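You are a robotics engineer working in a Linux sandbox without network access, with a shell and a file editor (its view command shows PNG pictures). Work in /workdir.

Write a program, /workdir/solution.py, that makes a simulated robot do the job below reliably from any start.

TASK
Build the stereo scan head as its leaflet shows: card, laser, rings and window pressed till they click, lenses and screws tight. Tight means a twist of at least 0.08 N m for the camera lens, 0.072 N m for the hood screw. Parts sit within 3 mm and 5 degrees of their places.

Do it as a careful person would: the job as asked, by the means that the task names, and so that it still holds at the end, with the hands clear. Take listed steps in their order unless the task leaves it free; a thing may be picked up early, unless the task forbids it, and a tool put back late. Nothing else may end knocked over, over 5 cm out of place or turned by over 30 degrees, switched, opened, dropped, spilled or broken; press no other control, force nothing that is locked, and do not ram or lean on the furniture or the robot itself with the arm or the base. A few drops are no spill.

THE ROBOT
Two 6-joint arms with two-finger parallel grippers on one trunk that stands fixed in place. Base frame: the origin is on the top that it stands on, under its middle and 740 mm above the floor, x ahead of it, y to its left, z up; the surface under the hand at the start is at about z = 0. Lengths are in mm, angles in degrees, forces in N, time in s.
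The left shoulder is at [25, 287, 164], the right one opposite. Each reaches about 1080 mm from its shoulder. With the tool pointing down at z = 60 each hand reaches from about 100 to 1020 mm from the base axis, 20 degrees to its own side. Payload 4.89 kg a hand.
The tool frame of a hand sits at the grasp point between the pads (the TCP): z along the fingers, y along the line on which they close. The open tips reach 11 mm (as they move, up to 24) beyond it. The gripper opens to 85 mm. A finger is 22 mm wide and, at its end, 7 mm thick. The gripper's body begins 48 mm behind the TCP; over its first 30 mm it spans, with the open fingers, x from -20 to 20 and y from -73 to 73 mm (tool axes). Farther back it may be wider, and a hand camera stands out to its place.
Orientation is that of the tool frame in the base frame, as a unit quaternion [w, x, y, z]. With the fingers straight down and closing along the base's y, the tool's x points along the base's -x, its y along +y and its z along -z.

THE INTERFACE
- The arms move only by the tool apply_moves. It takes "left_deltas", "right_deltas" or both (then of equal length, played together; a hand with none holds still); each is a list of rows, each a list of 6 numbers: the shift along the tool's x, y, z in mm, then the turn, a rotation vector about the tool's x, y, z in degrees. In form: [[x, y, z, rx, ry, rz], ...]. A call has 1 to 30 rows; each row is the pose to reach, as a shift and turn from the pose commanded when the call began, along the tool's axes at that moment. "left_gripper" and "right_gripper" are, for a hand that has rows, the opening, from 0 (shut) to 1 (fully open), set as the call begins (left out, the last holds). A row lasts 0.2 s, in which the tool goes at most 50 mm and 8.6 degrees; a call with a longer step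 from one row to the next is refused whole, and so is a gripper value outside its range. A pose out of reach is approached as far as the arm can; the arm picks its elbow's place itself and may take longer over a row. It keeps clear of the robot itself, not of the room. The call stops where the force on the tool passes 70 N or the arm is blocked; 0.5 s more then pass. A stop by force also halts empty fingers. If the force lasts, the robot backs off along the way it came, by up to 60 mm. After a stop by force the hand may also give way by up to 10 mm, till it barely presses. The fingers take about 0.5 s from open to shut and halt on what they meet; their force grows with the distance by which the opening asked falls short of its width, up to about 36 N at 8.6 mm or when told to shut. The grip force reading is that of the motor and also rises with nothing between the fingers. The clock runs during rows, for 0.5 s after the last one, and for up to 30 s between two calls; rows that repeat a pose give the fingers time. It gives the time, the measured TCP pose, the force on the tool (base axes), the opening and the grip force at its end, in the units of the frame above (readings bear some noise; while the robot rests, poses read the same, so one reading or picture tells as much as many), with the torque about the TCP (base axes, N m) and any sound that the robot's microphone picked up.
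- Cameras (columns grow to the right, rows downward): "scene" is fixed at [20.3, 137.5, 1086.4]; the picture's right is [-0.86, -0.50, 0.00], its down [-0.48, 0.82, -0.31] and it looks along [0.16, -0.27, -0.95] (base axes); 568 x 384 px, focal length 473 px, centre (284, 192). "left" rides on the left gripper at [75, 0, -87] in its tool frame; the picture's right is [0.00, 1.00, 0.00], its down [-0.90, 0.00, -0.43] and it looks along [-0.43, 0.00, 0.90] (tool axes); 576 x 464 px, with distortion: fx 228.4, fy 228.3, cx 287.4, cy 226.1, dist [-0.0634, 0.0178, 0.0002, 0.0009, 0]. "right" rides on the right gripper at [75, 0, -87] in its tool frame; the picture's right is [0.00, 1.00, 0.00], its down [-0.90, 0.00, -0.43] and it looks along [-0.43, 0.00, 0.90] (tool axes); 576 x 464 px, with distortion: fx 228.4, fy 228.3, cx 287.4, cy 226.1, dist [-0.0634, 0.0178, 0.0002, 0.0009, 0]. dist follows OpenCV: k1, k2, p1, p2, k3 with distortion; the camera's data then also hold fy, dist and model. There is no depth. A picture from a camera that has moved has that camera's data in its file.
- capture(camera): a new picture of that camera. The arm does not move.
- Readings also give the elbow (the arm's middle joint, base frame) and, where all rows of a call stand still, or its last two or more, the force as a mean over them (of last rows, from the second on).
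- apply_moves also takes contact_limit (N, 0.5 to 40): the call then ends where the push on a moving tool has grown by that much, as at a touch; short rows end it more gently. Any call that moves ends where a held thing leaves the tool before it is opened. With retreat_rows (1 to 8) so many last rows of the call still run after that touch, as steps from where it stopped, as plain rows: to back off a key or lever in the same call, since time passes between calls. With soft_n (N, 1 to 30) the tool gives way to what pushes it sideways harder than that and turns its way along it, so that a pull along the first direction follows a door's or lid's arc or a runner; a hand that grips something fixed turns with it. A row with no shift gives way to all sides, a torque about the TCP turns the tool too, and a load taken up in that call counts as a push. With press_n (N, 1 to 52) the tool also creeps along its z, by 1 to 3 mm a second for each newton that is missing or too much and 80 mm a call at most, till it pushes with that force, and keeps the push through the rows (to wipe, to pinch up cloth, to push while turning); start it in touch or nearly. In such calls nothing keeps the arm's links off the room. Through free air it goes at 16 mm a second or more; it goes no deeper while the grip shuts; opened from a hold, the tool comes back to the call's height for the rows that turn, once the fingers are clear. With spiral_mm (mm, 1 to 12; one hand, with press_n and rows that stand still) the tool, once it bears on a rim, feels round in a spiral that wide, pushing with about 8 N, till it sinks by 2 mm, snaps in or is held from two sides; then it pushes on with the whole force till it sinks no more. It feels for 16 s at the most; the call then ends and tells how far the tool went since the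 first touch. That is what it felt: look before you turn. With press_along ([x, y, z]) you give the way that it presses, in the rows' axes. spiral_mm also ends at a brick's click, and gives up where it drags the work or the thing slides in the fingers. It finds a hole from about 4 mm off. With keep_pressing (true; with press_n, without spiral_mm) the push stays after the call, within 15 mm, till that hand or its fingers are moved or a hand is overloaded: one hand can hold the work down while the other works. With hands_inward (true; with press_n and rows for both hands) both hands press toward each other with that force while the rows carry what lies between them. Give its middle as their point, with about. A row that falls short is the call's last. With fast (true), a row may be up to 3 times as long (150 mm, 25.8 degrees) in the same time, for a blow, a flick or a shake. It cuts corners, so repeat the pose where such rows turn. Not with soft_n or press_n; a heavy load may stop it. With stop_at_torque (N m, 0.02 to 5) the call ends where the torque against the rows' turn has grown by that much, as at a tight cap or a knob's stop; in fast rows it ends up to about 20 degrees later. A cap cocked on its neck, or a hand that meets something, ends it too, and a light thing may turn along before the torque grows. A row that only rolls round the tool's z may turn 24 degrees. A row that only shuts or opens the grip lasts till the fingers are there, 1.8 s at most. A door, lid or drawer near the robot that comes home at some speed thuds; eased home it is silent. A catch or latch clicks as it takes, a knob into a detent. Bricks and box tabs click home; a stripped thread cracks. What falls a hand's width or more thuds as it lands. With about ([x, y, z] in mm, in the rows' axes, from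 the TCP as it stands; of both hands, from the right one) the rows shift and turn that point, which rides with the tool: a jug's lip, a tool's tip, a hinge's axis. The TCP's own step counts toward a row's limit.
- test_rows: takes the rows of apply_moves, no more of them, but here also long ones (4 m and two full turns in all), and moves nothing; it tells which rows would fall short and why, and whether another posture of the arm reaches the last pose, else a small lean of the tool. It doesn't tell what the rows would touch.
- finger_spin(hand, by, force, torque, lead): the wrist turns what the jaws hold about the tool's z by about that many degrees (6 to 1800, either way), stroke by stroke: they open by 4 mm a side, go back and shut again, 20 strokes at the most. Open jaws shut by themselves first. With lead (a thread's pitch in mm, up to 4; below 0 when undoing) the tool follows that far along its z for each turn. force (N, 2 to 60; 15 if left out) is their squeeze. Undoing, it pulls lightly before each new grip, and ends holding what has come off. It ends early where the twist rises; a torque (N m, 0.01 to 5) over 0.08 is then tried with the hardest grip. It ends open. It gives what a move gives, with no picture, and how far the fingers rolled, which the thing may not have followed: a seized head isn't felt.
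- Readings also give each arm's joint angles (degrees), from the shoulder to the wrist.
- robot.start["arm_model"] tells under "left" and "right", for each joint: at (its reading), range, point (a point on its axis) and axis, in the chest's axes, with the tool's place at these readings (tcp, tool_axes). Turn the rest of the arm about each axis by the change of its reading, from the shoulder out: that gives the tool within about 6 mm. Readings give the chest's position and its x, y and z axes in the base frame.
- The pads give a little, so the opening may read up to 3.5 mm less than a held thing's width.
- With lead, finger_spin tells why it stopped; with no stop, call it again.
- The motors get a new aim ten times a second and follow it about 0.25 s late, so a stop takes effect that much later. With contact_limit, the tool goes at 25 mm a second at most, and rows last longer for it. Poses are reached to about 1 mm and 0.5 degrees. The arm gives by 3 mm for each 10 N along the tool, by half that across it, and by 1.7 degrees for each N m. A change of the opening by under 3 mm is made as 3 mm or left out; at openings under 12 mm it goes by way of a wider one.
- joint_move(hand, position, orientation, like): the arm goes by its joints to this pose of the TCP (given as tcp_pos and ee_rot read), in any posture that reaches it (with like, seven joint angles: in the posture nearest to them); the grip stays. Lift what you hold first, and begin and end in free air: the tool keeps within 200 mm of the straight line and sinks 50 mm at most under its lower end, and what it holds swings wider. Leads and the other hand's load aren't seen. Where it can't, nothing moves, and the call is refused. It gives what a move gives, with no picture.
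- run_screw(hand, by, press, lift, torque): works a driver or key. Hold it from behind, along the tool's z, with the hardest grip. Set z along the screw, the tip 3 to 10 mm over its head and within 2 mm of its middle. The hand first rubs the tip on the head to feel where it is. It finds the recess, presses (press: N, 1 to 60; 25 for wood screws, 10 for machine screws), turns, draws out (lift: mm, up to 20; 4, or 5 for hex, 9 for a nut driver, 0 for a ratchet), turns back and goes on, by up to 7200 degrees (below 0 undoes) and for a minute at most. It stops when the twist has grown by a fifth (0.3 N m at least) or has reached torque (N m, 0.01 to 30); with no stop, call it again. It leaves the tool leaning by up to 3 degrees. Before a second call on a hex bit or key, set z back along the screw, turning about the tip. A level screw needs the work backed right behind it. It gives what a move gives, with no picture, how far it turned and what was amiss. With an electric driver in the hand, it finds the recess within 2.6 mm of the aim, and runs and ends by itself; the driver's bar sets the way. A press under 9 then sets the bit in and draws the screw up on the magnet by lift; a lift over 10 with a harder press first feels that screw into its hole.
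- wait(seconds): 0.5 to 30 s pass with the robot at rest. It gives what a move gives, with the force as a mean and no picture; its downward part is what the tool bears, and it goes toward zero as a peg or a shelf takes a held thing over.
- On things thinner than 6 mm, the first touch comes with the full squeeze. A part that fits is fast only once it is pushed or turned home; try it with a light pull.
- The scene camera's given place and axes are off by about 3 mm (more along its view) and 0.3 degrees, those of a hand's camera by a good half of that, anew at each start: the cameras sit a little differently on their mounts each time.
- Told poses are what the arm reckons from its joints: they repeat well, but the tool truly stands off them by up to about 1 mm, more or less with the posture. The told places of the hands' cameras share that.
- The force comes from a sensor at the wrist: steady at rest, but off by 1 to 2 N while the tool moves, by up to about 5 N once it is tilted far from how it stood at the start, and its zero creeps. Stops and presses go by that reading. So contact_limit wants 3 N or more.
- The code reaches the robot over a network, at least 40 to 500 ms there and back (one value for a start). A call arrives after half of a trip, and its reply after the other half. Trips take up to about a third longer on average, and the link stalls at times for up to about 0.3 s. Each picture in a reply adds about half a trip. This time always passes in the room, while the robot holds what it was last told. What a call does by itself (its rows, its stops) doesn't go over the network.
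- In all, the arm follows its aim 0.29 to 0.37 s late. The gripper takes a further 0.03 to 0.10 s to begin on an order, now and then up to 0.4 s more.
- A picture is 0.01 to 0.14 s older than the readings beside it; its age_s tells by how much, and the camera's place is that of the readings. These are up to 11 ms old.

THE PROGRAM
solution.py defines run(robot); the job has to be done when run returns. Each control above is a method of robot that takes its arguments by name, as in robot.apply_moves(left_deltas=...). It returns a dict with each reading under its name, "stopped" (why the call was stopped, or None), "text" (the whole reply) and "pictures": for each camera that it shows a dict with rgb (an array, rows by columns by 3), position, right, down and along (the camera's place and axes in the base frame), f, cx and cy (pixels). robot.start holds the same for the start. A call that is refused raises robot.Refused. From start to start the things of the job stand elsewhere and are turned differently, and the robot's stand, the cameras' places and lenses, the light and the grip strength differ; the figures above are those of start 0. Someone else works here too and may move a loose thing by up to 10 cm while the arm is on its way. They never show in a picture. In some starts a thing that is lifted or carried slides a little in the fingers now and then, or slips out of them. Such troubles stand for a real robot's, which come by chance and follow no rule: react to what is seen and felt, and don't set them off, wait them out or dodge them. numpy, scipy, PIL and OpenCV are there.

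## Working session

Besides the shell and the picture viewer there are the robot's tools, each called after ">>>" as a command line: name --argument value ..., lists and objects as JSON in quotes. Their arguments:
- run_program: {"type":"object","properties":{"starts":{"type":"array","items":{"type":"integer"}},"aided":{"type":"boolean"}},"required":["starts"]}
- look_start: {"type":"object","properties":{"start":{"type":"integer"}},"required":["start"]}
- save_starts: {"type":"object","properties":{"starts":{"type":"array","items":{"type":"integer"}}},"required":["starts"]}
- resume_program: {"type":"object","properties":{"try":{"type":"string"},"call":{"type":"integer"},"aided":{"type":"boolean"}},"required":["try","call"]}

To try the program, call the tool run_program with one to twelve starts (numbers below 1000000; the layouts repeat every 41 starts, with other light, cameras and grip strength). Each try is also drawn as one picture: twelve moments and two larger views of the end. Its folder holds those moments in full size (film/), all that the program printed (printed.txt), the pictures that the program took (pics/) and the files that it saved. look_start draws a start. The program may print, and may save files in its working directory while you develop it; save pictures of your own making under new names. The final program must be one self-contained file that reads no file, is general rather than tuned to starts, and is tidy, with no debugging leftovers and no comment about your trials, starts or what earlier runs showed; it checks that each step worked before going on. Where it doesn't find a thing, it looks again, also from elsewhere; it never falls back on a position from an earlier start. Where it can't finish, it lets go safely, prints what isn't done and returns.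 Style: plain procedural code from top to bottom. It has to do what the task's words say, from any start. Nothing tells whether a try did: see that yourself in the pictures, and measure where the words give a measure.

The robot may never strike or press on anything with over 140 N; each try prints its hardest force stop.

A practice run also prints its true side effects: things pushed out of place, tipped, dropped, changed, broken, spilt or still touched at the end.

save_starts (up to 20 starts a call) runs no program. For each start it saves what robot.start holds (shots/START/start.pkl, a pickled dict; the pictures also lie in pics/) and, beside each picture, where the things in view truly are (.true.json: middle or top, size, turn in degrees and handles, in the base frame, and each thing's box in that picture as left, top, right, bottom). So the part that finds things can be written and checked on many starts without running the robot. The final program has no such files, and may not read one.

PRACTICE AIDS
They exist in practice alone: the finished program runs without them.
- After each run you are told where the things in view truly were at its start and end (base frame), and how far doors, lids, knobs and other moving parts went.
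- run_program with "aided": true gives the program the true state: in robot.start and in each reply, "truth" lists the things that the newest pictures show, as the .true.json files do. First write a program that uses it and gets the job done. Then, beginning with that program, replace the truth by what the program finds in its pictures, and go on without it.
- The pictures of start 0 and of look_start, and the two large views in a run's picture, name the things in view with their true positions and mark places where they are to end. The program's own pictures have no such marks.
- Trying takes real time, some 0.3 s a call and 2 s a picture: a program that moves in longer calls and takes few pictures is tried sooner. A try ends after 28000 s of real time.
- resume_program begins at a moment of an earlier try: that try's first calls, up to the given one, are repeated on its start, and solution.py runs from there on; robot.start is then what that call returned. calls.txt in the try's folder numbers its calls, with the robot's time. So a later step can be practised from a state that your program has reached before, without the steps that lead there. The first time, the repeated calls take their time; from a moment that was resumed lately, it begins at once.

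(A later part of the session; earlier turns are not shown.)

```bash
cd /workdir; cat src/a0_note.py src/a_geometry.py src/b_parts.py
```

```text
def note(*a): pass
import itertools
import re

import cv2
import numpy as np
from scipy import ndimage
from scipy.spatial.transform import Rotation

HANDS = ("left", "right")
OTHER = {"left": "right", "right": "left"}
UP = np.array([0.0, 0.0, 1.0])


class Trouble(Exception):
    """A step did not work out."""


# ---------------------------------------------------------------- frames (4 x 4, mm and degrees)

def frame(position=(0, 0, 0), axes=np.eye(3)):
    result = np.eye(4)
    result[:3, :3] = axes
    result[:3, 3] = position
    return result


def shift(x=0.0, y=0.0, z=0.0):
    return frame((x, y, z))


def turn(x=0.0, y=0.0, z=0.0):
    return frame(axes=cv2.Rodrigues(np.radians([x, y, z]))[0])


def twist(six):
    return shift(*six[:3]) @ turn(*six[3:])


def untwist(pose):
    return np.r_[pose[:3, 3], Rotation.from_matrix(pose[:3, :3]).as_rotvec(degrees=True)]


def inverse(pose):
    return frame(-pose[:3, :3].T @ pose[:3, 3], pose[:3, :3].T)


def carry(pose, points):
    return np.asarray(points, float) @ pose[:3, :3].T + pose[:3, 3]


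def unit(vector):
    return vector / np.maximum(np.linalg.norm(vector, axis=-1, keepdims=True), 1e-9)


def heading(vector):
    return np.degrees(np.arctan2(vector[1], vector[0]))


def angle_between(a, b):
    return np.degrees(np.arccos(np.clip(unit(a) @ unit(b), -1, 1)))


def fingers_down(position, yaw):
    """Tool pose that points straight down; the hand camera looks along the heading yaw."""
    return shift(*position) @ turn(z=yaw) @ turn(y=180)


# ---------------------------------------------------------------- shapes

def block(length, width, z0, z1, colour=None, x=0.0, y=0.0, corner=0.5, edged=True):
    """A box standing on the part's x-y plane; edged tells whether its edges show clearly."""
    return {"middle": np.array([x, y, (z0 + z1) / 2]), "half": np.array([length, width, z1 - z0]) / 2,
            "corner": corner, "round": False, "colour": colour, "edged": edged}


def drum(diameter, z0, z1, colour=None, x=0.0, y=0.0, edged=True):
    return dict(block(diameter, diameter, z0, z1, colour, x, y, diameter / 2, edged), round=True)


def distance_to(solid, points):
    """Distance of points (in the solid's part frame) from the solid; below zero inside it."""
    offset = np.abs(points - solid["middle"])
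    if solid["round"]:
        offset = np.stack([np.hypot(offset[..., 0], offset[..., 1]), offset[..., 2]], -1) - solid["half"][1:]
    else:
        offset = offset - solid["half"]
    return np.linalg.norm(np.maximum(offset, 0), axis=-1) + np.minimum(offset.max(-1), 0)


def ray_span(solid, eye, points, shrink=0.15):
    """Where the rays from eye (0) through points (1) enter and leave the solid."""
    start, way, half = eye - solid["middle"], points - eye, solid["half"] - shrink
    way = np.where(np.abs(way) < 1e-9, 1e-9, way)
    a, b = (-half - start) / way, (half - start) / way
    enter, leave = np.minimum(a, b).max(1), np.maximum(a, b).min(1)
    if solid["round"]:
        square = (way[:, :2] ** 2).sum(1)
        nearest = -(way[:, :2] @ start[:2]) / square
        depth = nearest ** 2 - (start[:2] @ start[:2] - half[0] ** 2) / square
        root = np.sqrt(np.maximum(depth, 0))
        enter, leave = np.maximum(enter, nearest - root), np.minimum(leave, nearest + root)
    return enter, leave


def perimeter(solid, spacing):
    """Points round the solid's cross-section, with their outward normals."""
    corner = solid["corner"]
    core = solid["half"][:2] - corner
    count = max(int(np.ceil(corner * np.pi / 2 / spacing)), 3) if solid["round"] else 0
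    points, normals = [], []
    for quarter, signs in enumerate([(1, 1), (-1, 1), (-1, -1), (1, -1)]):
        for angle in (quarter + (np.arange(count) + 0.5) / max(count, 1)) * np.pi / 2:
            normals.append([np.cos(angle), np.sin(angle)])
            points.append(corner * np.array(normals[-1]))
        if not solid["round"]:
            normal = np.round([np.cos((quarter + 1) * np.pi / 2), np.sin((quarter + 1) * np.pi / 2)])
            first = core * signs + corner * normal
            last = 2 * (first @ normal) * normal - first
            steps = max(int(np.linalg.norm(last - first) / spacing), 1)
            for share in (np.arange(steps) + 1) / (steps + 1):
                normals.append(normal)
                points.append(first + share * (last - first))
    return np.array(points) + solid["middle"][:2], np.array(normals)


def outline(solid, eye, spacing):
    """Points on the solid's contour as seen from eye, with tangents and outward normals."""
    z0, z1 = solid["middle"][2] - solid["half"][2], solid["middle"][2] + solid["half"][2]
    flat, side = perimeter(solid, spacing)
    side = np.c_[side, np.zeros(len(side))]
    facing = ((eye[:2] - flat) * side[:, :2]).sum(1) > 0
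    points, tangents, normals = [], [], []
    for z, cap in ((z0, -UP), (z1, UP)):
        on = facing != ((eye[2] - z) * cap[2] > 0)
        points.append(np.c_[flat[on], np.full(on.sum(), z)])
        tangents.append(np.cross(UP, side[on]))
        normals.append(side[on] + cap)
    core = solid["half"][:2] - solid["corner"]
    pivots = solid["middle"][:2] + core * np.array([(1, 1), (-1, 1), (-1, -1), (1, -1)])
    ways = pivots - eye[:2]
    reach = np.linalg.norm(ways, axis=1)
    if facing.any() and reach.min() > solid["corner"]:
        ahead = unit(solid["middle"][:2] - eye[:2])
        angles = np.arctan2(ahead[0] * ways[:, 1] - ahead[1] * ways[:, 0], ways @ ahead)
        steps = max(int((z1 - z0) / spacing), 1)
        heights = z0 + (z1 - z0) * (np.arange(steps) + 1) / (steps + 1)
        for sign in (1, -1):
            graze = sign * angles + np.arcsin(solid["corner"] / reach)
            angle = np.arctan2(ahead[1], ahead[0]) + sign * (graze.max() + np.pi / 2)
            normal = np.array([np.cos(angle), np.sin(angle), 0])
            foot = pivots[graze.argmax()] + solid["corner"] * normal[:2]
            points.append(np.c_[np.tile(foot, (steps, 1)), heights])
            tangents.append(np.tile(UP, (steps, 1)))
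            normals.append(np.tile(normal, (steps, 1)))
    return np.vstack(points), np.vstack(tangents), np.vstack(normals)


def rim(solid, eye, spacing):
    """The edge of the solid's top face (a pocket's mouth, a print), where it faces the eye."""
    z = solid["middle"][2] + solid["half"][2]
    flat, side = perimeter(solid, spacing)
    points, side = np.c_[flat, np.full(len(flat), z)], np.c_[side, np.zeros(len(side))]
    on = unit(eye - points)[:, 2] * np.sign(solid["half"][2]) > 0.25
    return points[on], np.cross(UP, side[on]), side[on]


# ---------------------------------------------------------------- the gripper

def tip_reach(opening):
    """How far the finger tips stand beyond the TCP at this opening."""
    return np.sqrt(57.5 ** 2 - (opening / 2 - 5.7) ** 2) - 33.0


def gripper_solids(opening):
    tip, half = tip_reach(opening), opening / 2
    solids = [block(40, 80, -80, -46)]
    for side in (1, -1):
        solids += [block(22, 8, tip - 38, tip, y=side * (half + 4)),
                   block(22, 14, tip - 38, tip - 5, y=side * (half + 7)),
                   block(36, 34 + 0.3 * half, -80, tip - 40, y=side * (0.85 * half + 14))]
    return solids


def gripper_balls(opening):
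    """The hand as balls (x, y, z, radius) in its tool frame."""
    tip, half = tip_reach(opening), opening / 2
    knuckle = np.array([58.0, -62 - 0.27 * opening])
    joint = np.array([half + 20, tip - 48])
    balls = [(0, 0, -150, 40), (0, 0, -122, 40), (0, 0, -72, 26), (0, 24, -82, 24), (0, -24, -82, 24),
             (80, 0, -99, 21), (55, 0, -112, 12), (-45, 0, -112, 21), (-45, 0, -94, 21)]
    for side in (1, -1):
        for x in (-7.5, 0, 7.5):
            balls.append((x, side * (half + 3.7), tip - 3.7, 3.7))
        for x, back in itertools.product((-4.5, 4.5), (12, 22, 32)):
            balls.append((x, side * (half + 7.2), tip - back, 7.2))
        for x in (-8, 8):
            balls += [(x, side * (half + 8), tip - 47, 11), (x, side * (half / 2 + 10), tip / 2 - 58, 11)]
        for share in (0, 0.5, 1):
            y, z = joint + share * (knuckle - joint)
            balls.append((0, side * y, z, 12))
    return np.array(balls, float)


# ---------------------------------------------------------------- the things of the job
# A part's frame has its origin under its middle, and z up as it sits in the finished head.

DECK, LEDGE, HOOD_TOP, BOSS_TOP = 14.0, 6.0, 43.3, 49.2
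ROOF = LEDGE + HOOD_TOP
CAMERA_X, SCREW_X, SINK_AT, LASER_AT, SLOT_Y = 68.0, 104.0, (-22.0, -8.0), (20.0, -4.0), 19.3


def lying(height, middle, tilt=90.0, spin=0.0):
    return shift(z=height) @ turn(y=tilt) @ turn(z=spin) @ shift(z=-middle)


def toppled(height):
    return shift(z=height) @ turn(x=180)


# solids: the body; marks: holes and prints on top faces or, upended, on undersides; rests: the ways it may
# lie on the bench, the usual one first; key: a colour blob that gives it away (colour, height, radius), or a
# pair of such blobs (and their distance); count: how many the job has.
MODELS = {
    "chassis": {
        "solids": [block(234, 58, 0, LEDGE, "grey", corner=5), block(224, 50, LEDGE, DECK, "grey", edged=False),
                   *[drum(10.5, DECK, 46, "yellow", side * SCREW_X) for side in (1, -1)]],
        "marks": [*[block(29.8, 29.8, 0, DECK, "shade", side * CAMERA_X) for side in (1, -1)],
                  block(25.8, 25.8, 0, DECK, "shade", *SINK_AT), drum(20.8, 0, DECK, "shade", *LASER_AT),
                  block(80.8, 2.3, 0, DECK, "shade", 0, SLOT_Y),
                  *[drum(5, 0, 46, "shade", side * SCREW_X) for side in (1, -1)]],
        "rests": [shift()], "key": ("yellow", 34, 5, 2 * SCREW_X), "body": "grey", "count": 1, "views": (6,),
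        "by edges": 0.85},
    "hood": {
        "solids": [block(234, 58, 0, HOOD_TOP, "light", corner=2),
                   drum(19.5, HOOD_TOP, BOSS_TOP, None, *LASER_AT, edged=False),
                   *[drum(35, HOOD_TOP, BOSS_TOP, None, side * CAMERA_X, edged=False) for side in (1, -1)]],
        "marks": [*[block(1.9, 24, 0, HOOD_TOP, "shade", -34 + 4.8 * i, -8, 0.1) for i in range(6)],
                  *[drum(5.4, 0, HOOD_TOP, "shade", side * SCREW_X) for side in (1, -1)],
                  *[drum(29.2, 0, BOSS_TOP, "hole", side * CAMERA_X) for side in (1, -1)],
                  drum(14.6, 0, BOSS_TOP, "hole", *LASER_AT)],
        "rests": [shift()], "key": ("hole", 46, 11, 2 * CAMERA_X), "body": None, "count": 1, "views": (6,)},
    "holder": {
        "solids": [block(110, 90, 0, 16, "slate", corner=7)],
        "marks": [drum(5.4, 0, 16, "shade", side * 28, 22.4) for side in (1, -1)],
        "rests": [shift()], "key": ("slate", 14, 36), "body": "slate", "count": 1, "period": 180},
    "card": {
        "solids": [block(79.5, 1.6, 0, 37.4, "green", corner=0.1), block(25.8, 4, 12.5, 34.5, "metal", 0, -2.8),
                   block(75, 1.8, 1.2, 7.2, "yellow", corner=0.1, edged=False),
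                   *[block(13, 1.4, 15.5, 26.5, "shade", side * 28, -1.5, 0.1) for side in (1, -1)]],
        "rests": [shift(z=4), lying(0.8, 18.7, spin=-90), lying(4.8, 18.7, spin=90)],
        "key": ("green", 5, 28), "body": "green", "count": 1, "sure": 0.45, "views": (6, 170)},
    "sink": {
        "solids": [block(25, 25, 0, 34.2, "copper", corner=0.2)],
        "rests": [shift(), lying(12.5, 17), lying(12.5, 17, spin=90), toppled(34.2)],
        "key": ("copper", 14, 12), "body": "copper", "count": 1, "period": 180},
    "laser": {
        "solids": [drum(19.8, 0, 22, "blue"), drum(20.2, 22, 30, "yellow"), drum(19.8, 30, 38, "blue"),
                   drum(12.2, 38, 41.8, None, edged=False)],
        "rests": [lying(10, 19), shift(), toppled(41.8)], "key": ("blue", 10, 13), "body": "blue", "count": 1, "period": 0},
    "module": {
        "solids": [block(28.6, 28.6, 0, 30.5, "red", corner=2), drum(25.3, 30.5, 35.5, "metal")],
        "marks": [drum(17.6, 0, 35.5, "shade")],
        "rests": [shift(), lying(14.3, 15), toppled(35.5)], "key": ("red", 14, 14), "body": "red", "count": 2, "period": 90},
    "screw": {
        "solids": [drum(5, 0, 22, "steel"), drum(9, 22, 26, "steel")],
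        "rests": [lying(3.6, 15, 83.8), shift(), toppled(26)], "key": ("steel", 3.5, 6), "body": "steel", "count": 2, "period": 0},
    "lens": {
        "solids": [drum(16, 0, 5.5, "metal", edged=False), drum(23.5, 5.5, 21.4, "dark"),
                   drum(25.4, 21.4, 23.6, "metal", edged=False), drum(27.2, 23.6, 41, "dark")],
        "rests": [lying(13.2, 23, 87), shift(), toppled(41)], "key": ("dark", 13, 13), "body": "dark", "count": 2, "period": 0},
    "ring": {
        "solids": [drum(52, 0, 11.8, "dark")],
        "marks": [drum(35.5, 0, 11.8, "open"), drum(35.5, 11.8, 0, "open")],
        "rests": [shift(), toppled(11.8), lying(26, 5.9)], "key": ("dark", 8, 26), "body": "dark", "count": 2, "period": 0},
    "window": {
        "solids": [drum(26, 0, 15.4, "blue")],
        "marks": [drum(18, 0, 15.4, "shade"), drum(21, 15.4, 0, "shade")],
        "rests": [shift(), lying(13, 7.7), toppled(15.4)], "key": ("blue", 9, 12), "body": "blue", "count": 1, "period": 0},
    "driver": {
        "solids": [drum(5.5, 0, 105, edged=False), drum(25, 105, 128, "copper"), drum(31, 128, 188, "dark"),
                   drum(31, 188, 200, "copper")],
        "rests": [lying(14.5, 155, 86)], "key": ("copper", 14, 10, 78), "body": "dark", "count": 1},
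}


def circle(radius, z):
    angles = np.linspace(0, 2 * np.pi, 30)
    return np.c_[radius * np.cos(angles), radius * np.sin(angles), np.full(30, z)]


# Where the shape alone does not tell a thing's way up: lines on it along which its tone varies (fins, lamps,
# glass in its frame), each with the normal of its face, and by how much the tone may vary on a plain face.
PATTERNS = {"sink": ([*[(np.linspace((-9, y, 34), (9, y, 34), 11), UP) for y in (-5, 5)],
                      *[(np.linspace((-9, 12.5 * side, z), (9, 12.5 * side, z), 11), (0, side, 0))
                        for side in (1, -1) for z in (20, 27)]], 0.1),
            "ring": ([(circle(22, 11.8), UP)], 0.35),
            "window": ([(circle(np.tile([4, 10.3], 15), 15.4), UP)], 0.55)}


def middle_of(model):
    """The middle of the thing's main body, on its own z axis."""
    return UP * np.average([solid["middle"][2] for solid in model["solids"]],
                           weights=[solid["half"].prod() for solid in model["solids"]])


def settled(kind, pose):
    """Of the poses in which such a thing can lie on the bare bench, the nearest to this one."""
    model = MODELS[kind]
    rests = [rest @ turn(z=spin) for rest in model["rests"] for spin in range(0, 360, model.get("period", 360) or 5)]
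    rest = max(rests, key=lambda rest: rest[2, :3] @ pose[2, :3])
    swing = pose[:3, :3] @ rest[:3, :3].T
    level = turn(z=heading((swing[0, 0] + swing[1, 1], swing[1, 0] - swing[0, 1]))) @ rest
    return shift(*(carry(pose, middle_of(model)) - carry(level, middle_of(model)))[:2]) @ level


def off_rest(thing):
    """By how much a thing is tilted (degrees) and raised (mm) from the nearest way of lying on the bench."""
    level, middle = settled(thing["kind"], thing["pose"]), middle_of(MODELS[thing["kind"]])
    return np.array([angle_between(level[2, :3], thing["pose"][2, :3]), carry(thing["pose"] - level, middle)[2]])


def balls_of(model):
    """A carried thing as balls (x, y, z, radius) in its own frame."""
    balls = []
    for solid in model["solids"]:
        radius = min(solid["half"].min(), 8.0) if not solid["round"] else min(solid["half"].min(), 14.0)
        room = solid["half"] - radius
        spots = [np.linspace(-r, r, int(np.ceil(2 * r / max(2 * radius, 14))) + 1) for r in room]
        for spot in itertools.product(*spots):
            across = np.hypot(spot[0], spot[1])
            scale = min(1.0, room[0] / across) if solid["round"] and across else 1.0
            balls.append([*(solid["middle"] + np.array(spot) * (scale, scale, 1)), radius])
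    return np.array(balls)
```

```bash
cd /workdir; cat src/c_vision.py src/d_motion.py
```

```text
# ---------------------------------------------------------------- pictures and model fitting

# How the layers of a picture (red, green, blue, coolness) change from the background to each colour.
DARKER, COOLER = (-0.33, -0.34, -0.33, 0), (0, 0, 0, 3.0)
TINTS = {"dark": DARKER, "shade": DARKER, "hole": DARKER, "metal": np.negative(DARKER), "open": np.negative(DARKER),
         "steel": COOLER, "light": COOLER, "slate": COOLER, "grey": (-1.3, -0.34, 0.65, 0), "red": (1.0, -1.0, 0.0, 0), "copper": (0.8, 0, -0.8, 0),
         "blue": (-1.0, 0.0, 1.0, 0), "green": (-0.6, 1.0, -0.4, 0), "yellow": (0.5, 0.5, -1.0, 0)}
FULL = {"uint8": np.float32(255), "int16": np.float32(4096)}    # pictures are kept as whole numbers; these stand for 1
LOWEST_ROW = 340                                                # below it a hand camera sees little but its gripper
mount = {hand: np.eye(4) for hand in HANDS}                     # where each camera truly is, from its told pose


def develop(picture, hand, tool, opening):
    """A hand camera's picture, scaled so that the bright bench is neutral and about 1.

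    Its layers are red, green, blue and coolness: blueness whatever the brightness, which shows no shadows.
    """
    axes = np.array([picture["right"], picture["down"], picture["along"]], float).T
    shot = {"hand": hand, "tool": tool, "opening": opening, "layers": picture["rgb"].astype(np.uint8),
            "told": frame(picture["position"], Rotation.from_matrix(axes).as_matrix()),
            "focal": np.array([picture["f"], picture.get("fy", picture["f"])]),
            "centre": np.array([picture["cx"], picture["cy"]]), "dist": np.array(picture.get("dist", np.zeros(5)))}
    rgb = shot["layers"] / np.float32(255)
    ground = np.mgrid[0:560:10, -460:300:10, 0:1].reshape(3, -1).T
    pixels = project(shot, ground[in_view(shot, ground)])
    tones = sample(shot["layers"], pixels[None])[0] if len(pixels) > 150 else rgb[:250:4, ::4].reshape(-1, 3)
    white = np.median(tones[tones.sum(1) >= np.percentile(tones.sum(1), 60)], axis=0)
    rgb = cv2.GaussianBlur(rgb / np.maximum(white, 0.13), (0, 0), 0.6)
    coolness = (rgb[..., 2] - rgb[..., :2].mean(2)) / (rgb.mean(2) + 0.1)
    shot["layers"] = np.int16(np.dstack([rgb, coolness]) * FULL["int16"])
    return shot


def camera(shot):
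    return shot["told"] @ mount[shot["hand"]]


def project(shot, points, eye=None):
    """Pixels of base-frame points; those behind the camera or far off its view land outside."""
    local = carry(inverse(camera(shot) if eye is None else eye), points)
    x, y = np.moveaxis(local[..., :2] / np.maximum(local[..., 2:], 1e-3), -1, 0)
    k1, k2, p1, p2, k3 = shot["dist"]
    square = np.minimum(x * x + y * y, 4.0)
    radial = 1 + square * (k1 + square * (k2 + square * k3))
    bent = np.stack([x * radial + 2 * p1 * x * y + p2 * (square + 2 * x * x),
                     y * radial + p1 * (square + 2 * y * y) + 2 * p2 * x * y], -1)
    return np.clip(bent * shot["focal"] + shot["centre"], -1e4, 1e4)


def sample(image, pixels):
    pixels = pixels.astype(np.float32)
    values = cv2.remap(image, pixels[..., 0], pixels[..., 1], cv2.INTER_LINEAR, borderMode=cv2.BORDER_REPLICATE)
    return values / FULL[image.dtype.name]


def in_view(shot, points, screens=(), border=4):
    """Which points are in the picture and not behind the gripper or one of the screens."""
    pixels = project(shot, points)
    height, width = shot["layers"].shape[:2]
    seen = (pixels > border).all(1) & (pixels < (width - border, height - border)).all(1)
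    eye = camera(shot)[:3, 3]
    for pose, solids in [(shot["tool"], gripper_solids(shot["opening"])), *screens]:
        back = inverse(pose)
        local_eye, local = carry(back, eye), carry(back, points)
        for solid in solids:
            enter, leave = ray_span(solid, local_eye, local, -1.2)
            seen &= ~((enter < leave) & (leave > 0) & (enter < 1.0))
    return seen


def visible_edges(model, pose, shot, screens=(), spacing=2.0):
    """The model's edge points that this picture should show: points, tangents, normals, colours."""
    eye = carry(inverse(pose), camera(shot)[:3, 3])
    found = []
    for kind, solids in ((outline, model["solids"]), (rim, model.get("marks", ()))):
        for solid in solids:
            if not solid["edged"]:
                continue
            points, tangents, normals = kind(solid, eye, spacing)
            keep = np.ones(len(points), bool)
            for other in model["solids"]:
                if other is not solid and len(points):
                    enter, leave = ray_span(other, eye, points, 0.15 if kind is rim else -0.1)
                    alike = kind is outline and other["colour"] == solid["colour"]
                    keep &= ~((enter < leave) & ((enter < 1) | alike))
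            colours = np.tile(TINTS[solid["colour"]], (len(points), 1))
            found.append(np.c_[points, tangents, normals, colours][keep])
    edges = np.vstack(found)
    return edges[in_view(shot, carry(pose, edges[:, :3]), screens)] if len(edges) else edges


def match_edges(shot, pose, edges, reach):
    """For each edge point, the nearby step in its colour: pixel, direction across, strength."""
    at = project(shot, carry(pose, edges[:, :3]))
    along = unit(project(shot, carry(pose, edges[:, :3] + 0.1 * edges[:, 3:6])) - at)
    across = np.c_[-along[:, 1], along[:, 0]]
    outward = project(shot, carry(pose, edges[:, :3] + 0.1 * edges[:, 6:9])) - at
    across *= np.where((across * outward).sum(1) < 0, -1, 1)[:, None]
    steps = np.arange(-reach - 1.5, reach + 1.51, 0.5)
    line = at[:, None] + steps[:, None] * across[:, None]
    colour = sum(sample(shot["layers"], line + side * along[:, None]) for side in (-1, 0, 1)) / 3
    level = (colour * edges[:, None, 9:]).sum(2)
    drop, steps = level[:, :-4] - level[:, 4:], steps[2:-2]
    peak = (drop[:, 1:-1] >= drop[:, :-2]) & (drop[:, 1:-1] >= drop[:, 2:])
    merit = np.where(peak, drop[:, 1:-1], 0) * np.exp(-0.5 * (steps[1:-1] / reach) ** 2)
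    best, rows = merit.argmax(1) + 1, np.arange(len(at))
    before, top, after = drop[rows, best - 1], drop[rows, best], drop[rows, best + 1]
    offset = steps[best] + 0.25 * np.clip((after - before) / np.maximum(2 * top - before - after, 1e-6), -1, 1)
    return at + offset[:, None] * across, across, np.where(merit.max(1) > 0, top, 0), offset


def fit(model, pose, shots, slack, pivot=None, reaches=(6, 4, 2.5, 2), screens=(), calibrate=False):
    """Move pose till the model's edges lie on those in the pictures.

    slack: how far it may be off, in the axes of pivot (three shifts, three turns). With
    calibrate the camera's place on its mount is refined too. Returns the pose, the share
    of edge points that were found in place, and how many were in view.
    """
    pivot = shift(*pose[:3, 3]) if pivot is None else pivot
    local, hand = inverse(pivot) @ pose, shots[0]["hand"]
    slack = np.r_[slack, 0.4, [2.0, 2.0, 2.0, 0.25, 0.25, 0.25] if calibrate else np.zeros(6)]
    free = np.flatnonzero(slack)
    change = np.r_[np.zeros(7), untwist(mount[hand])]
    share = count = 0
    for reach in reaches:
        pose = pivot @ twist(change[:6]) @ local
        matches = []
        for shot in shots:
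            edges = visible_edges(model, pose, shot, screens)
            if len(edges):
                matches.append((shot, edges[:, :3], *match_edges(shot, pose, edges, reach)))
        count = sum(len(match[1]) for match in matches)
        if count < 8:
            return pose, 0.0, count
        strength = np.concatenate([match[4] for match in matches])
        trust = np.clip(strength / 0.12 - 0.15, 0, 1)

        def misfit(values):
            moved, parts = pivot @ twist(values[:6]) @ local, []
            for shot, points, pixels, across, _, _ in matches:
                eye = shot["told"] @ twist(values[7:]) if calibrate else None
                parts.append(((project(shot, carry(moved, points), eye) - pixels) * across).sum(1))
            return np.concatenate(parts) + values[6]

        error = misfit(change)
        slopes = np.array([misfit(change + 0.01 * np.eye(13)[i]) - error for i in free]).T / 0.01
        step = np.zeros(len(free))
        for scale in (reach / 2, reach / 3, reach / 5, reach / 5):
            weight = trust / (1 + ((error + slopes @ step) / scale) ** 2) ** 2
            normal = slopes.T @ (slopes * weight[:, None]) + np.diag(slack[free] ** -2.0)
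            step = -np.linalg.solve(normal, slopes.T @ (weight * error) + change[free] / slack[free] ** 2)
        change[free] += step
        share = float(np.mean(trust * (np.abs(error + slopes @ step) < 1.0)))
        if calibrate:
            mount[hand] = twist(change[7:])
    return pivot @ twist(change[:6]) @ local, share, count


def rays(shot, pixels):
    """Directions (camera axes, z = 1) of these pixels."""
    (fx, fy), (cx, cy) = shot["focal"], shot["centre"]
    matrix = np.array([[fx, 0, cx], [0, fy, cy], [0, 0, 1]])
    flat = cv2.undistortPoints(np.float32(pixels).reshape(-1, 1, 2), matrix, shot["dist"])[:, 0]
    return np.c_[flat, np.ones(len(flat))]


def unhidden(shot):
    """The picture's pixels that neither the hand nor its load covers (1, else 0)."""
    if "unhidden" not in shot:
        height, width = LOWEST_ROW, shot["layers"].shape[1]
        pixels = np.mgrid[1.5:height:4, 1.5:width:4][::-1].reshape(2, -1).T
        seen = in_view(shot, carry(camera(shot), 400 * rays(shot, pixels)), shot.get("load", ()), border=0)
        seen = cv2.resize(cv2.erode(np.float32(seen.reshape(height // 4, -1)), np.ones((3, 3))), (width, height))
        shot["unhidden"] = cv2.copyMakeBorder(np.uint8(255 * seen[2:-2, 2:-2]), 2, 2, 2, 2, cv2.BORDER_CONSTANT)
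    return shot["unhidden"]


# ---------------------------------------------------------------- what the program knows

now = {}                                    # the latest readings
heard = []                                  # the sounds so far
aim = {}                                    # the pose last commanded for each tool
held = {hand: None for hand in HANDS}       # the thing in each hand
things = []                                 # kind, pose and state: loose, held, started (on its thread) or fitted
bench = {"fixtures": [], "points": None, "clutter": None, "mirages": [], "misses": [], "upset": set()}
chance = np.random.default_rng(0)


def take_in(reply):
    now.update(reply)
    heard.extend(line for line in reply["text"].splitlines() if line.startswith("heard"))
    return reply


def standing(*but):
    """The things that are on the bench or in the head, but for these."""
    return [thing for thing in things if thing["state"] != "held" and not any(thing is other for other in but)]


def forget(thing):
    things[:] = [other for other in things if other is not thing]
    for hand in HANDS:
        if held[hand] is thing:
            held[hand] = None


def tool(hand):
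    w, x, y, z = now[hand + "_ee_rot"]
    return frame(now[hand + "_tcp_pos"], Rotation.from_quat([x, y, z, w]).as_matrix())


def joints(hand):
    return np.delete(np.array(now[hand + "_joint angles"], float), 2)


def opening(hand):
    return float(now[hand + "_width"])


def pose_of(thing):
    for hand in HANDS:
        if held[hand] is thing:
            return tool(hand) @ thing["grasp"]
    return thing["pose"]


# ---------------------------------------------------------------- the arms
# The left arm is the mirror image of the right one, so the formulas are those of the right.

MIRROR = {"left": np.diag([1.0, -1.0, 1.0, 1.0]), "right": np.eye(4)}
SHOULDER = np.array([60.0, -420.0, 164.0])
UPPER_ARM, FOREARM, SIDESTEP, WRIST, HAND = 425.0, 392.0, 134.0, 100.0, 242.0
JOINT_LOW = np.array([-166, -90, 8, -60, 14, -170])
JOINT_HIGH = np.array([166, 108, 157.5, 268, 166, 170])
PARKS = np.array([[-30, -15, 85, 70, 90, 0], [-160, -10, 20, 10, 90, 0], [-90, -10, 20, 10, 90, 0]], float)
TALLEST_PART = 48.0
TRUNK = [drum(100, 0, 56), block(180, 56, 56, 112, x=-18), block(322, 60, 112, 1500, x=-139)]
WALLS = [block(200, 4000, 0, 2000, x=790), block(4000, 200, 0, 2000, y=850)]    # the bench stands in a corner
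PLINTHS = [drum(192, 0, 200, x=60, y=side * 420) for side in (1, -1)]


def solve_arm(hand, pose):
    """Joint angles that put the tool at pose (elbow up), or None."""
    pose = MIRROR[hand] @ pose @ MIRROR[hand]
    across, along = pose[:3, 0], pose[:3, 2]
    wrist = pose[:3, 3] - HAND * along - SHOULDER
    radius = np.hypot(wrist[0], wrist[1])
    if radius < SIDESTEP + 20:
        return None
    pan = np.arctan2(wrist[1], wrist[0]) - np.arcsin(SIDESTEP / radius)
    out, side = np.array([np.cos(pan), np.sin(pan), 0]), np.array([-np.sin(pan), np.cos(pan), 0])
    pitch = np.arctan2(-along @ out, -along[2])
    link = np.cos(pitch) * out - np.sin(pitch) * UP
    ahead, high = (wrist - WRIST * link) @ out, (wrist - WRIST * link)[2]
    bend = (ahead ** 2 + high ** 2 - UPPER_ARM ** 2 - FOREARM ** 2) / (2 * UPPER_ARM * FOREARM)
    if abs(bend) > 1:
        return None
    elbow = np.arccos(bend)
    lift = np.arctan2(ahead, high) - np.arctan2(FOREARM * np.sin(elbow), UPPER_ARM + FOREARM * bend)
    roll = np.arctan2(across @ np.cross(link, along), -across @ link)
    angles = np.degrees([pan, lift, elbow, lift + elbow - pitch, np.arccos(np.clip(along @ side, -1, 1)), roll])
    return angles if (angles > JOINT_LOW).all() and (angles < JOINT_HIGH).all() else None


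def place_arm(hand, postures):
    """For each row of joint angles: the tool's pose, and the arm's links as balls."""
    pan, lift, elbow, nod, swing, roll = np.radians(np.atleast_2d(postures)).T[..., None]
    out = np.hstack([np.cos(pan), np.sin(pan), 0 * pan])
    side = np.cross(UP, out)
    upper = UPPER_ARM * (np.sin(lift) * out + np.cos(lift) * UP)
    lower = FOREARM * (np.sin(lift + elbow) * out + np.cos(lift + elbow) * UP)
    pitch = lift + elbow - nod
    link = np.cos(pitch) * out - np.sin(pitch) * UP
    along = np.cos(swing) * side - np.sin(swing) * (np.sin(pitch) * out + np.cos(pitch) * UP)
    across = np.sin(roll) * np.cross(link, along) - np.cos(roll) * link
    first = SHOULDER + upper + lower
    last = first + SIDESTEP * side + WRIST * link
    poses = np.tile(np.eye(4), (len(out), 1, 1))
    poses[:, :3] = np.stack([across, np.cross(along, across), along, last + HAND * along], -1)
    balls = [(SHOULDER + 0 * out - down * UP, 72) for down in (0, 60, 120)]
    balls += [(SHOULDER + step * side, 64) for step in (70, 115, 152)]
    balls += [(SHOULDER + 138 * side + share * upper, 54) for share in np.linspace(0.14, 0.86, 7)]
    balls += [(SHOULDER + step * side + upper, 66) for step in (10, 75, 145)]
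    balls += [(SHOULDER + 7 * side + upper + share * lower, 48) for share in np.linspace(0.15, 0.88, 7)]
    balls += [(first + step * side, 46) for step in (-12, 35, 85)]
    balls += [(last + step * link, 46) for step in (-115, -70, -35)]
    balls += [(last + step * along, 44) for step in (-20, 20, 60)]
    centres = np.stack([centre for centre, _ in balls], 1) @ MIRROR[hand][:3, :3]
    return MIRROR[hand] @ poses @ MIRROR[hand], centres, np.array([radius for _, radius in balls], float)


def arm_balls(hand, postures, width, load=None):
    """Centres and radii of the links, the hand and its load, and the number of link balls."""
    poses, centres, radii = place_arm(hand, postures)
    local = gripper_balls(width)
    if load is not None:
        extra = balls_of(MODELS[load["kind"]])
        local = np.vstack([local, np.c_[carry(load["grasp"], extra[:, :3]), extra[:, 3]]])
    riding = np.einsum("nij,kj->nki", poses[:, :3, :3], local[:, :3]) + poses[:, None, :3, 3]
    return np.concatenate([centres, riding], 1), np.r_[radii, local[:, 3]], len(radii)


def gaps(centres, radii, others, other_radii):
    """Least distance between two sets of balls, for each posture."""
    square = ((centres ** 2).sum(-1)[..., None] + (others ** 2).sum(-1)[..., None, :]
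              - 2 * centres @ np.swapaxes(others, -1, -2))
    return (np.sqrt(np.maximum(square, 0)) - radii[:, None] - other_radii).min((-1, -2))


def clearance(hand, postures, width=None, load="held", skip=(), partner="present"):
    """Free space (mm) round the arm in each posture, less the margin that its links need."""
    load = held[hand] if isinstance(load, str) else load
    centres, radii, links = arm_balls(hand, postures, opening(hand) if width is None else width, load)
    padded = radii + np.where(np.arange(len(radii)) < links, 6, np.clip(radii - 8, 0, 4))
    free = [(centres[:, 3:, 2] - padded[3:] + 25 * (radii[3:] < 8)).min(1),
            gaps(centres[:, links - 3:], radii[links - 3:], centres[:, :16], radii[:16]) - 29,
            gaps(centres[:, links:], radii[links:], centres[:, 16:links - 6], radii[16:links - 6]) - 8]
    if partner is not None:
        other = OTHER[hand]
        posture = joints(other) if isinstance(partner, str) else partner
        theirs, their_radii, _ = arm_balls(other, posture, opening(other), held[other])
        free.append(gaps(centres, padded, theirs[0], their_radii) - 12)
    obstacles = [(thing["pose"], MODELS[thing["kind"]]["solids"], 0) for thing in standing(*skip)]
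    free += [(distance_to(plinth, centres[:, links - 6:]) - radii[links - 6:]).min(1) for plinth in PLINTHS]
    obstacles += [(np.eye(4), TRUNK + WALLS, 4), *[(pose, solids, 4) for pose, solids in bench["fixtures"]]]
    for pose, solids, margin in obstacles:
        local = carry(inverse(pose), centres[:, 3:])
        free += [(distance_to(solid, local) - padded[3:]).min(1) - margin for solid in solids]
    if bench["clutter"] is not None:
        free.append((clutter_distance(centres[:, 3:]) - padded[3:]).min(1))
    return np.min(free, axis=0)


def room(hand, poses, width, load=None, skip=()):
    """The least clearance of the hand in these poses, the other arm aside; -inf out of reach."""
    postures = [solve_arm(hand, pose) for pose in poses]
    if any(posture is None for posture in postures):
        return -np.inf
    return clearance(hand, np.array(postures), width, load, skip, None).min()


def between(start, end, step=3.0):
    return np.linspace(start, end, int(np.abs(end - start).max() / step) + 2)


def margins(hand, postures):
    """For each posture: the free space round the arm, and how high it stays over the tallest part."""
    centres, radii, _ = arm_balls(hand, postures, opening(hand), held[hand])
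    return np.c_[clearance(hand, postures), (centres[:, 3:, 2] - radii[3:]).min(1) - TALLEST_PART]


def plan(hand, goal):
    """Postures from the present one to goal that keep clear of everything, or None."""
    start = joints(hand)
    ends = np.minimum(margins(hand, np.array([start, goal])), 14) - 1.5

    def passable(a, b):
        path = between(a, b, 1.5)
        need = np.minimum(*[free + 0.7 * np.abs(path - end).max(1)[:, None] for free, end in zip(ends, (start, goal))])
        return all((margins(hand, path[i::4]) >= np.minimum(need[i::4], 14)).all() for i in (2, 0, 1, 3) if len(path) > i)

    if passable(start, goal):
        return [start, goal]
    trees = [[[start]], [[goal]]]
    poses = place_arm(hand, np.array([start, goal]))[0]
    raised = [solve_arm(hand, shift(z=rise) @ pose) for rise in (50, 110, 200) for pose in poses]
    raised += [np.r_[end[0], PARKS[1, 1:5], end[5]] for end in (start, goal)]
    for attempt in range(260):
        if attempt < len(raised):
            via = raised[attempt]
        else:
            via = start + chance.uniform() * (goal - start)
            via += chance.normal(size=6) * (25, 18, 25, 20, 12, 50) * chance.uniform(0.3, 1.5)
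            via = np.clip(via - (0, 8, 8, 16, 0, 0), JOINT_LOW, JOINT_HIGH)
        if via is None or margins(hand, via).min() < 14:
            continue
        reached = []
        for tree in trees:
            nearest = sorted(tree, key=lambda branch: np.abs(branch[-1] - via).sum())[:3]
            branch = next((branch for branch in nearest if passable(branch[-1], via)), None)
            if branch is not None:
                tree.append(branch + [via])
                reached.append(tree[-1])
        if len(reached) == 2:
            route = reached[0] + reached[1][-2::-1]
            for i in range(len(route) - 2, 0, -1):
                if passable(route[i - 1], route[i + 1]):
                    del route[i]
            return route
    return None


# ---------------------------------------------------------------- moving

PLAY = np.array([0.45, 0.45, 0.45, 0.25, 0.25, 0.25])   # how far a tool may rest from its aim


def play(robot, hand, poses, **options):
    """Run the tool through these poses, one row each. Returns the last reply."""
    while poses:
        rows = [untwist(inverse(aim[hand]) @ pose) for pose in poses[:30]]
        wide = [i for i, row in enumerate(rows) if np.linalg.norm(row[3:]) > 150]
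        rows = rows[:wide[0]] if wide else rows
        reply = take_in(robot.apply_moves(**{hand + "_deltas": np.round(rows, 3).tolist()}, **options))
        aim[hand], poses = poses[len(rows) - 1], poses[len(rows):]
        error = untwist(inverse(aim[hand]) @ tool(hand))
        aim[hand] = tool(hand) if reply["stopped"] else aim[hand] @ twist(error - np.clip(error, -PLAY, PLAY))
        check_load(robot, hand, reply["stopped"] or "")
        if reply["stopped"] or np.linalg.norm(error[:3]) > 15:
            break
    return reply


def check_load(robot, hand, stop):
    """Notice when the thing has slipped out of the fingers, or nearly."""
    thing = held[hand]
    if thing is not None and "left the tool" in stop:
        take_in(robot.wait(seconds=1.5))
    if thing is not None and opening(hand) < max(0.6 * thing["width"] - 1, 1.0):
        thing.update(pose=settled(thing["kind"], pose_of(thing)), state="loose", astray=True)
        held[hand] = None
        bench["upset"].add(thing["kind"])
        raise Trouble(f"the {thing['kind']} slipped out of the {hand} hand")
    if thing is not None and "left the tool" in stop:
        thing["misfit"] = True
        raise Trouble(f"the {thing['kind']} slid in the {hand} hand")


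def straight(start, end, speed):
    """Poses along the straight line from start to end, at speed (mm/s) or a little less."""
    change = untwist(inverse(start) @ end)
    count = int(max(np.linalg.norm(change[:3]) / (0.2 * speed), np.linalg.norm(change[3:]) / 8)) + 1
    return [start @ twist(change * (i + 1) / count) for i in range(count)]


def glide(robot, hand, goal, speed=120, **options):
    return play(robot, hand, straight(aim[hand], goal, speed), **options)


def arrived(hand, goal):
    error = untwist(inverse(goal) @ tool(hand))
    return np.linalg.norm(error[:3]) < 8 and np.linalg.norm(error[3:]) < 2


def follow(robot, hand, dense):
    """Go along a dense run of postures, easing in and out."""
    poses = place_arm(hand, dense)[0]
    turned = Rotation.from_matrix(np.swapaxes(poses[:-1, :3, :3], 1, 2) @ poses[1:, :3, :3]).magnitude()
    stride = 40 if held[hand] is None else 26
    effort = np.maximum.reduce([np.linalg.norm(np.diff(poses[:, :3, 3], axis=0), axis=1) / stride,
                                np.degrees(turned) / 7.2, np.abs(np.diff(dense, axis=0)).max(1) / 10])
    done = np.r_[0, np.cumsum(effort)]
    pace = np.ones(int(np.ceil(done[-1])) + 2)
    pace[[0, -1]] = 0.4
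    marks = np.cumsum(pace)[:-1] / pace.sum() * done[-1]
    stops = np.array([np.interp(marks, done, column) for column in dense.T]).T
    play(robot, hand, [*place_arm(hand, stops)[0], poses[-1]])


def go_to(robot, hand, posture):
    """Take the arm to a posture by a free way; if it is held up, it backs off. Tells whether it got there."""
    route = plan(hand, posture)
    if route is None:
        return False
    path = np.vstack([between(a, b, 0.5) for a, b in zip(route, route[1:])])
    follow(robot, hand, path)
    if arrived(hand, place_arm(hand, posture)[0][0]):
        return True
    aim[hand], reached = tool(hand), np.abs(path - joints(hand)).max(1).argmin()
    follow(robot, hand, np.vstack([between(joints(hand), path[reached], 0.5), path[reached::-1][:60]]))
    return False


def travel(robot, hand, goal):
    """Take the tool to the pose goal; the other arm steps aside if it must."""
    posture = solve_arm(hand, goal)
    if posture is None:
        raise Trouble(f"the {hand} hand cannot reach a pose")
    for attempt in range(3):
        if attempt == 2:
            park(robot, hand)
        give_way(robot, OTHER[hand], posture, attempt > 0)
        if go_to(robot, hand, posture):
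            return
    raise Trouble(f"the {hand} hand finds no free way")


def park(robot, hand, posture=PARKS[0]):
    return np.abs(joints(hand) - posture).max() < 3 or go_to(robot, hand, posture)


def room_left(hand, posture, postures):
    """How far this arm, in posture, stays from the other one in its postures."""
    mine, radii, _ = arm_balls(hand, posture, 85)
    theirs, their_radii, _ = arm_balls(OTHER[hand], np.array(postures), 85)
    return gaps(theirs, their_radii, mine[0], radii).min()


def give_way(robot, hand, posture, surely):
    """Park this arm, if it can be done, where it leaves the other one room on its way to posture."""
    way = between(joints(OTHER[hand]), posture, 8)
    options = [PARKS[1], PARKS[0]] if surely else [joints(hand), *PARKS]
    for option in sorted(options, key=lambda option: -min(room_left(hand, option, way), 50)):
        if park(robot, hand, option):
            return


def set_grip(robot, hand, width):
    """Open or shut the fingers to width (mm) and wait till they are there."""
    return play(robot, hand, [aim[hand]], **{hand + "_gripper": float(np.clip(width / 85, 0, 1))})


def snap(robot, hand):
    """A new picture from this hand's camera, with what it holds and where the arms are."""
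    shot = develop(robot.capture(camera=hand)["pictures"][hand], hand, tool(hand), opening(hand))
    shot["load"] = [(pose_of(held[hand]), MODELS[held[hand]["kind"]]["solids"])] if held[hand] else []
    shot["arms"] = [arm_balls(side, joints(side), opening(side))[:2] for side in HANDS]
    return shot
```

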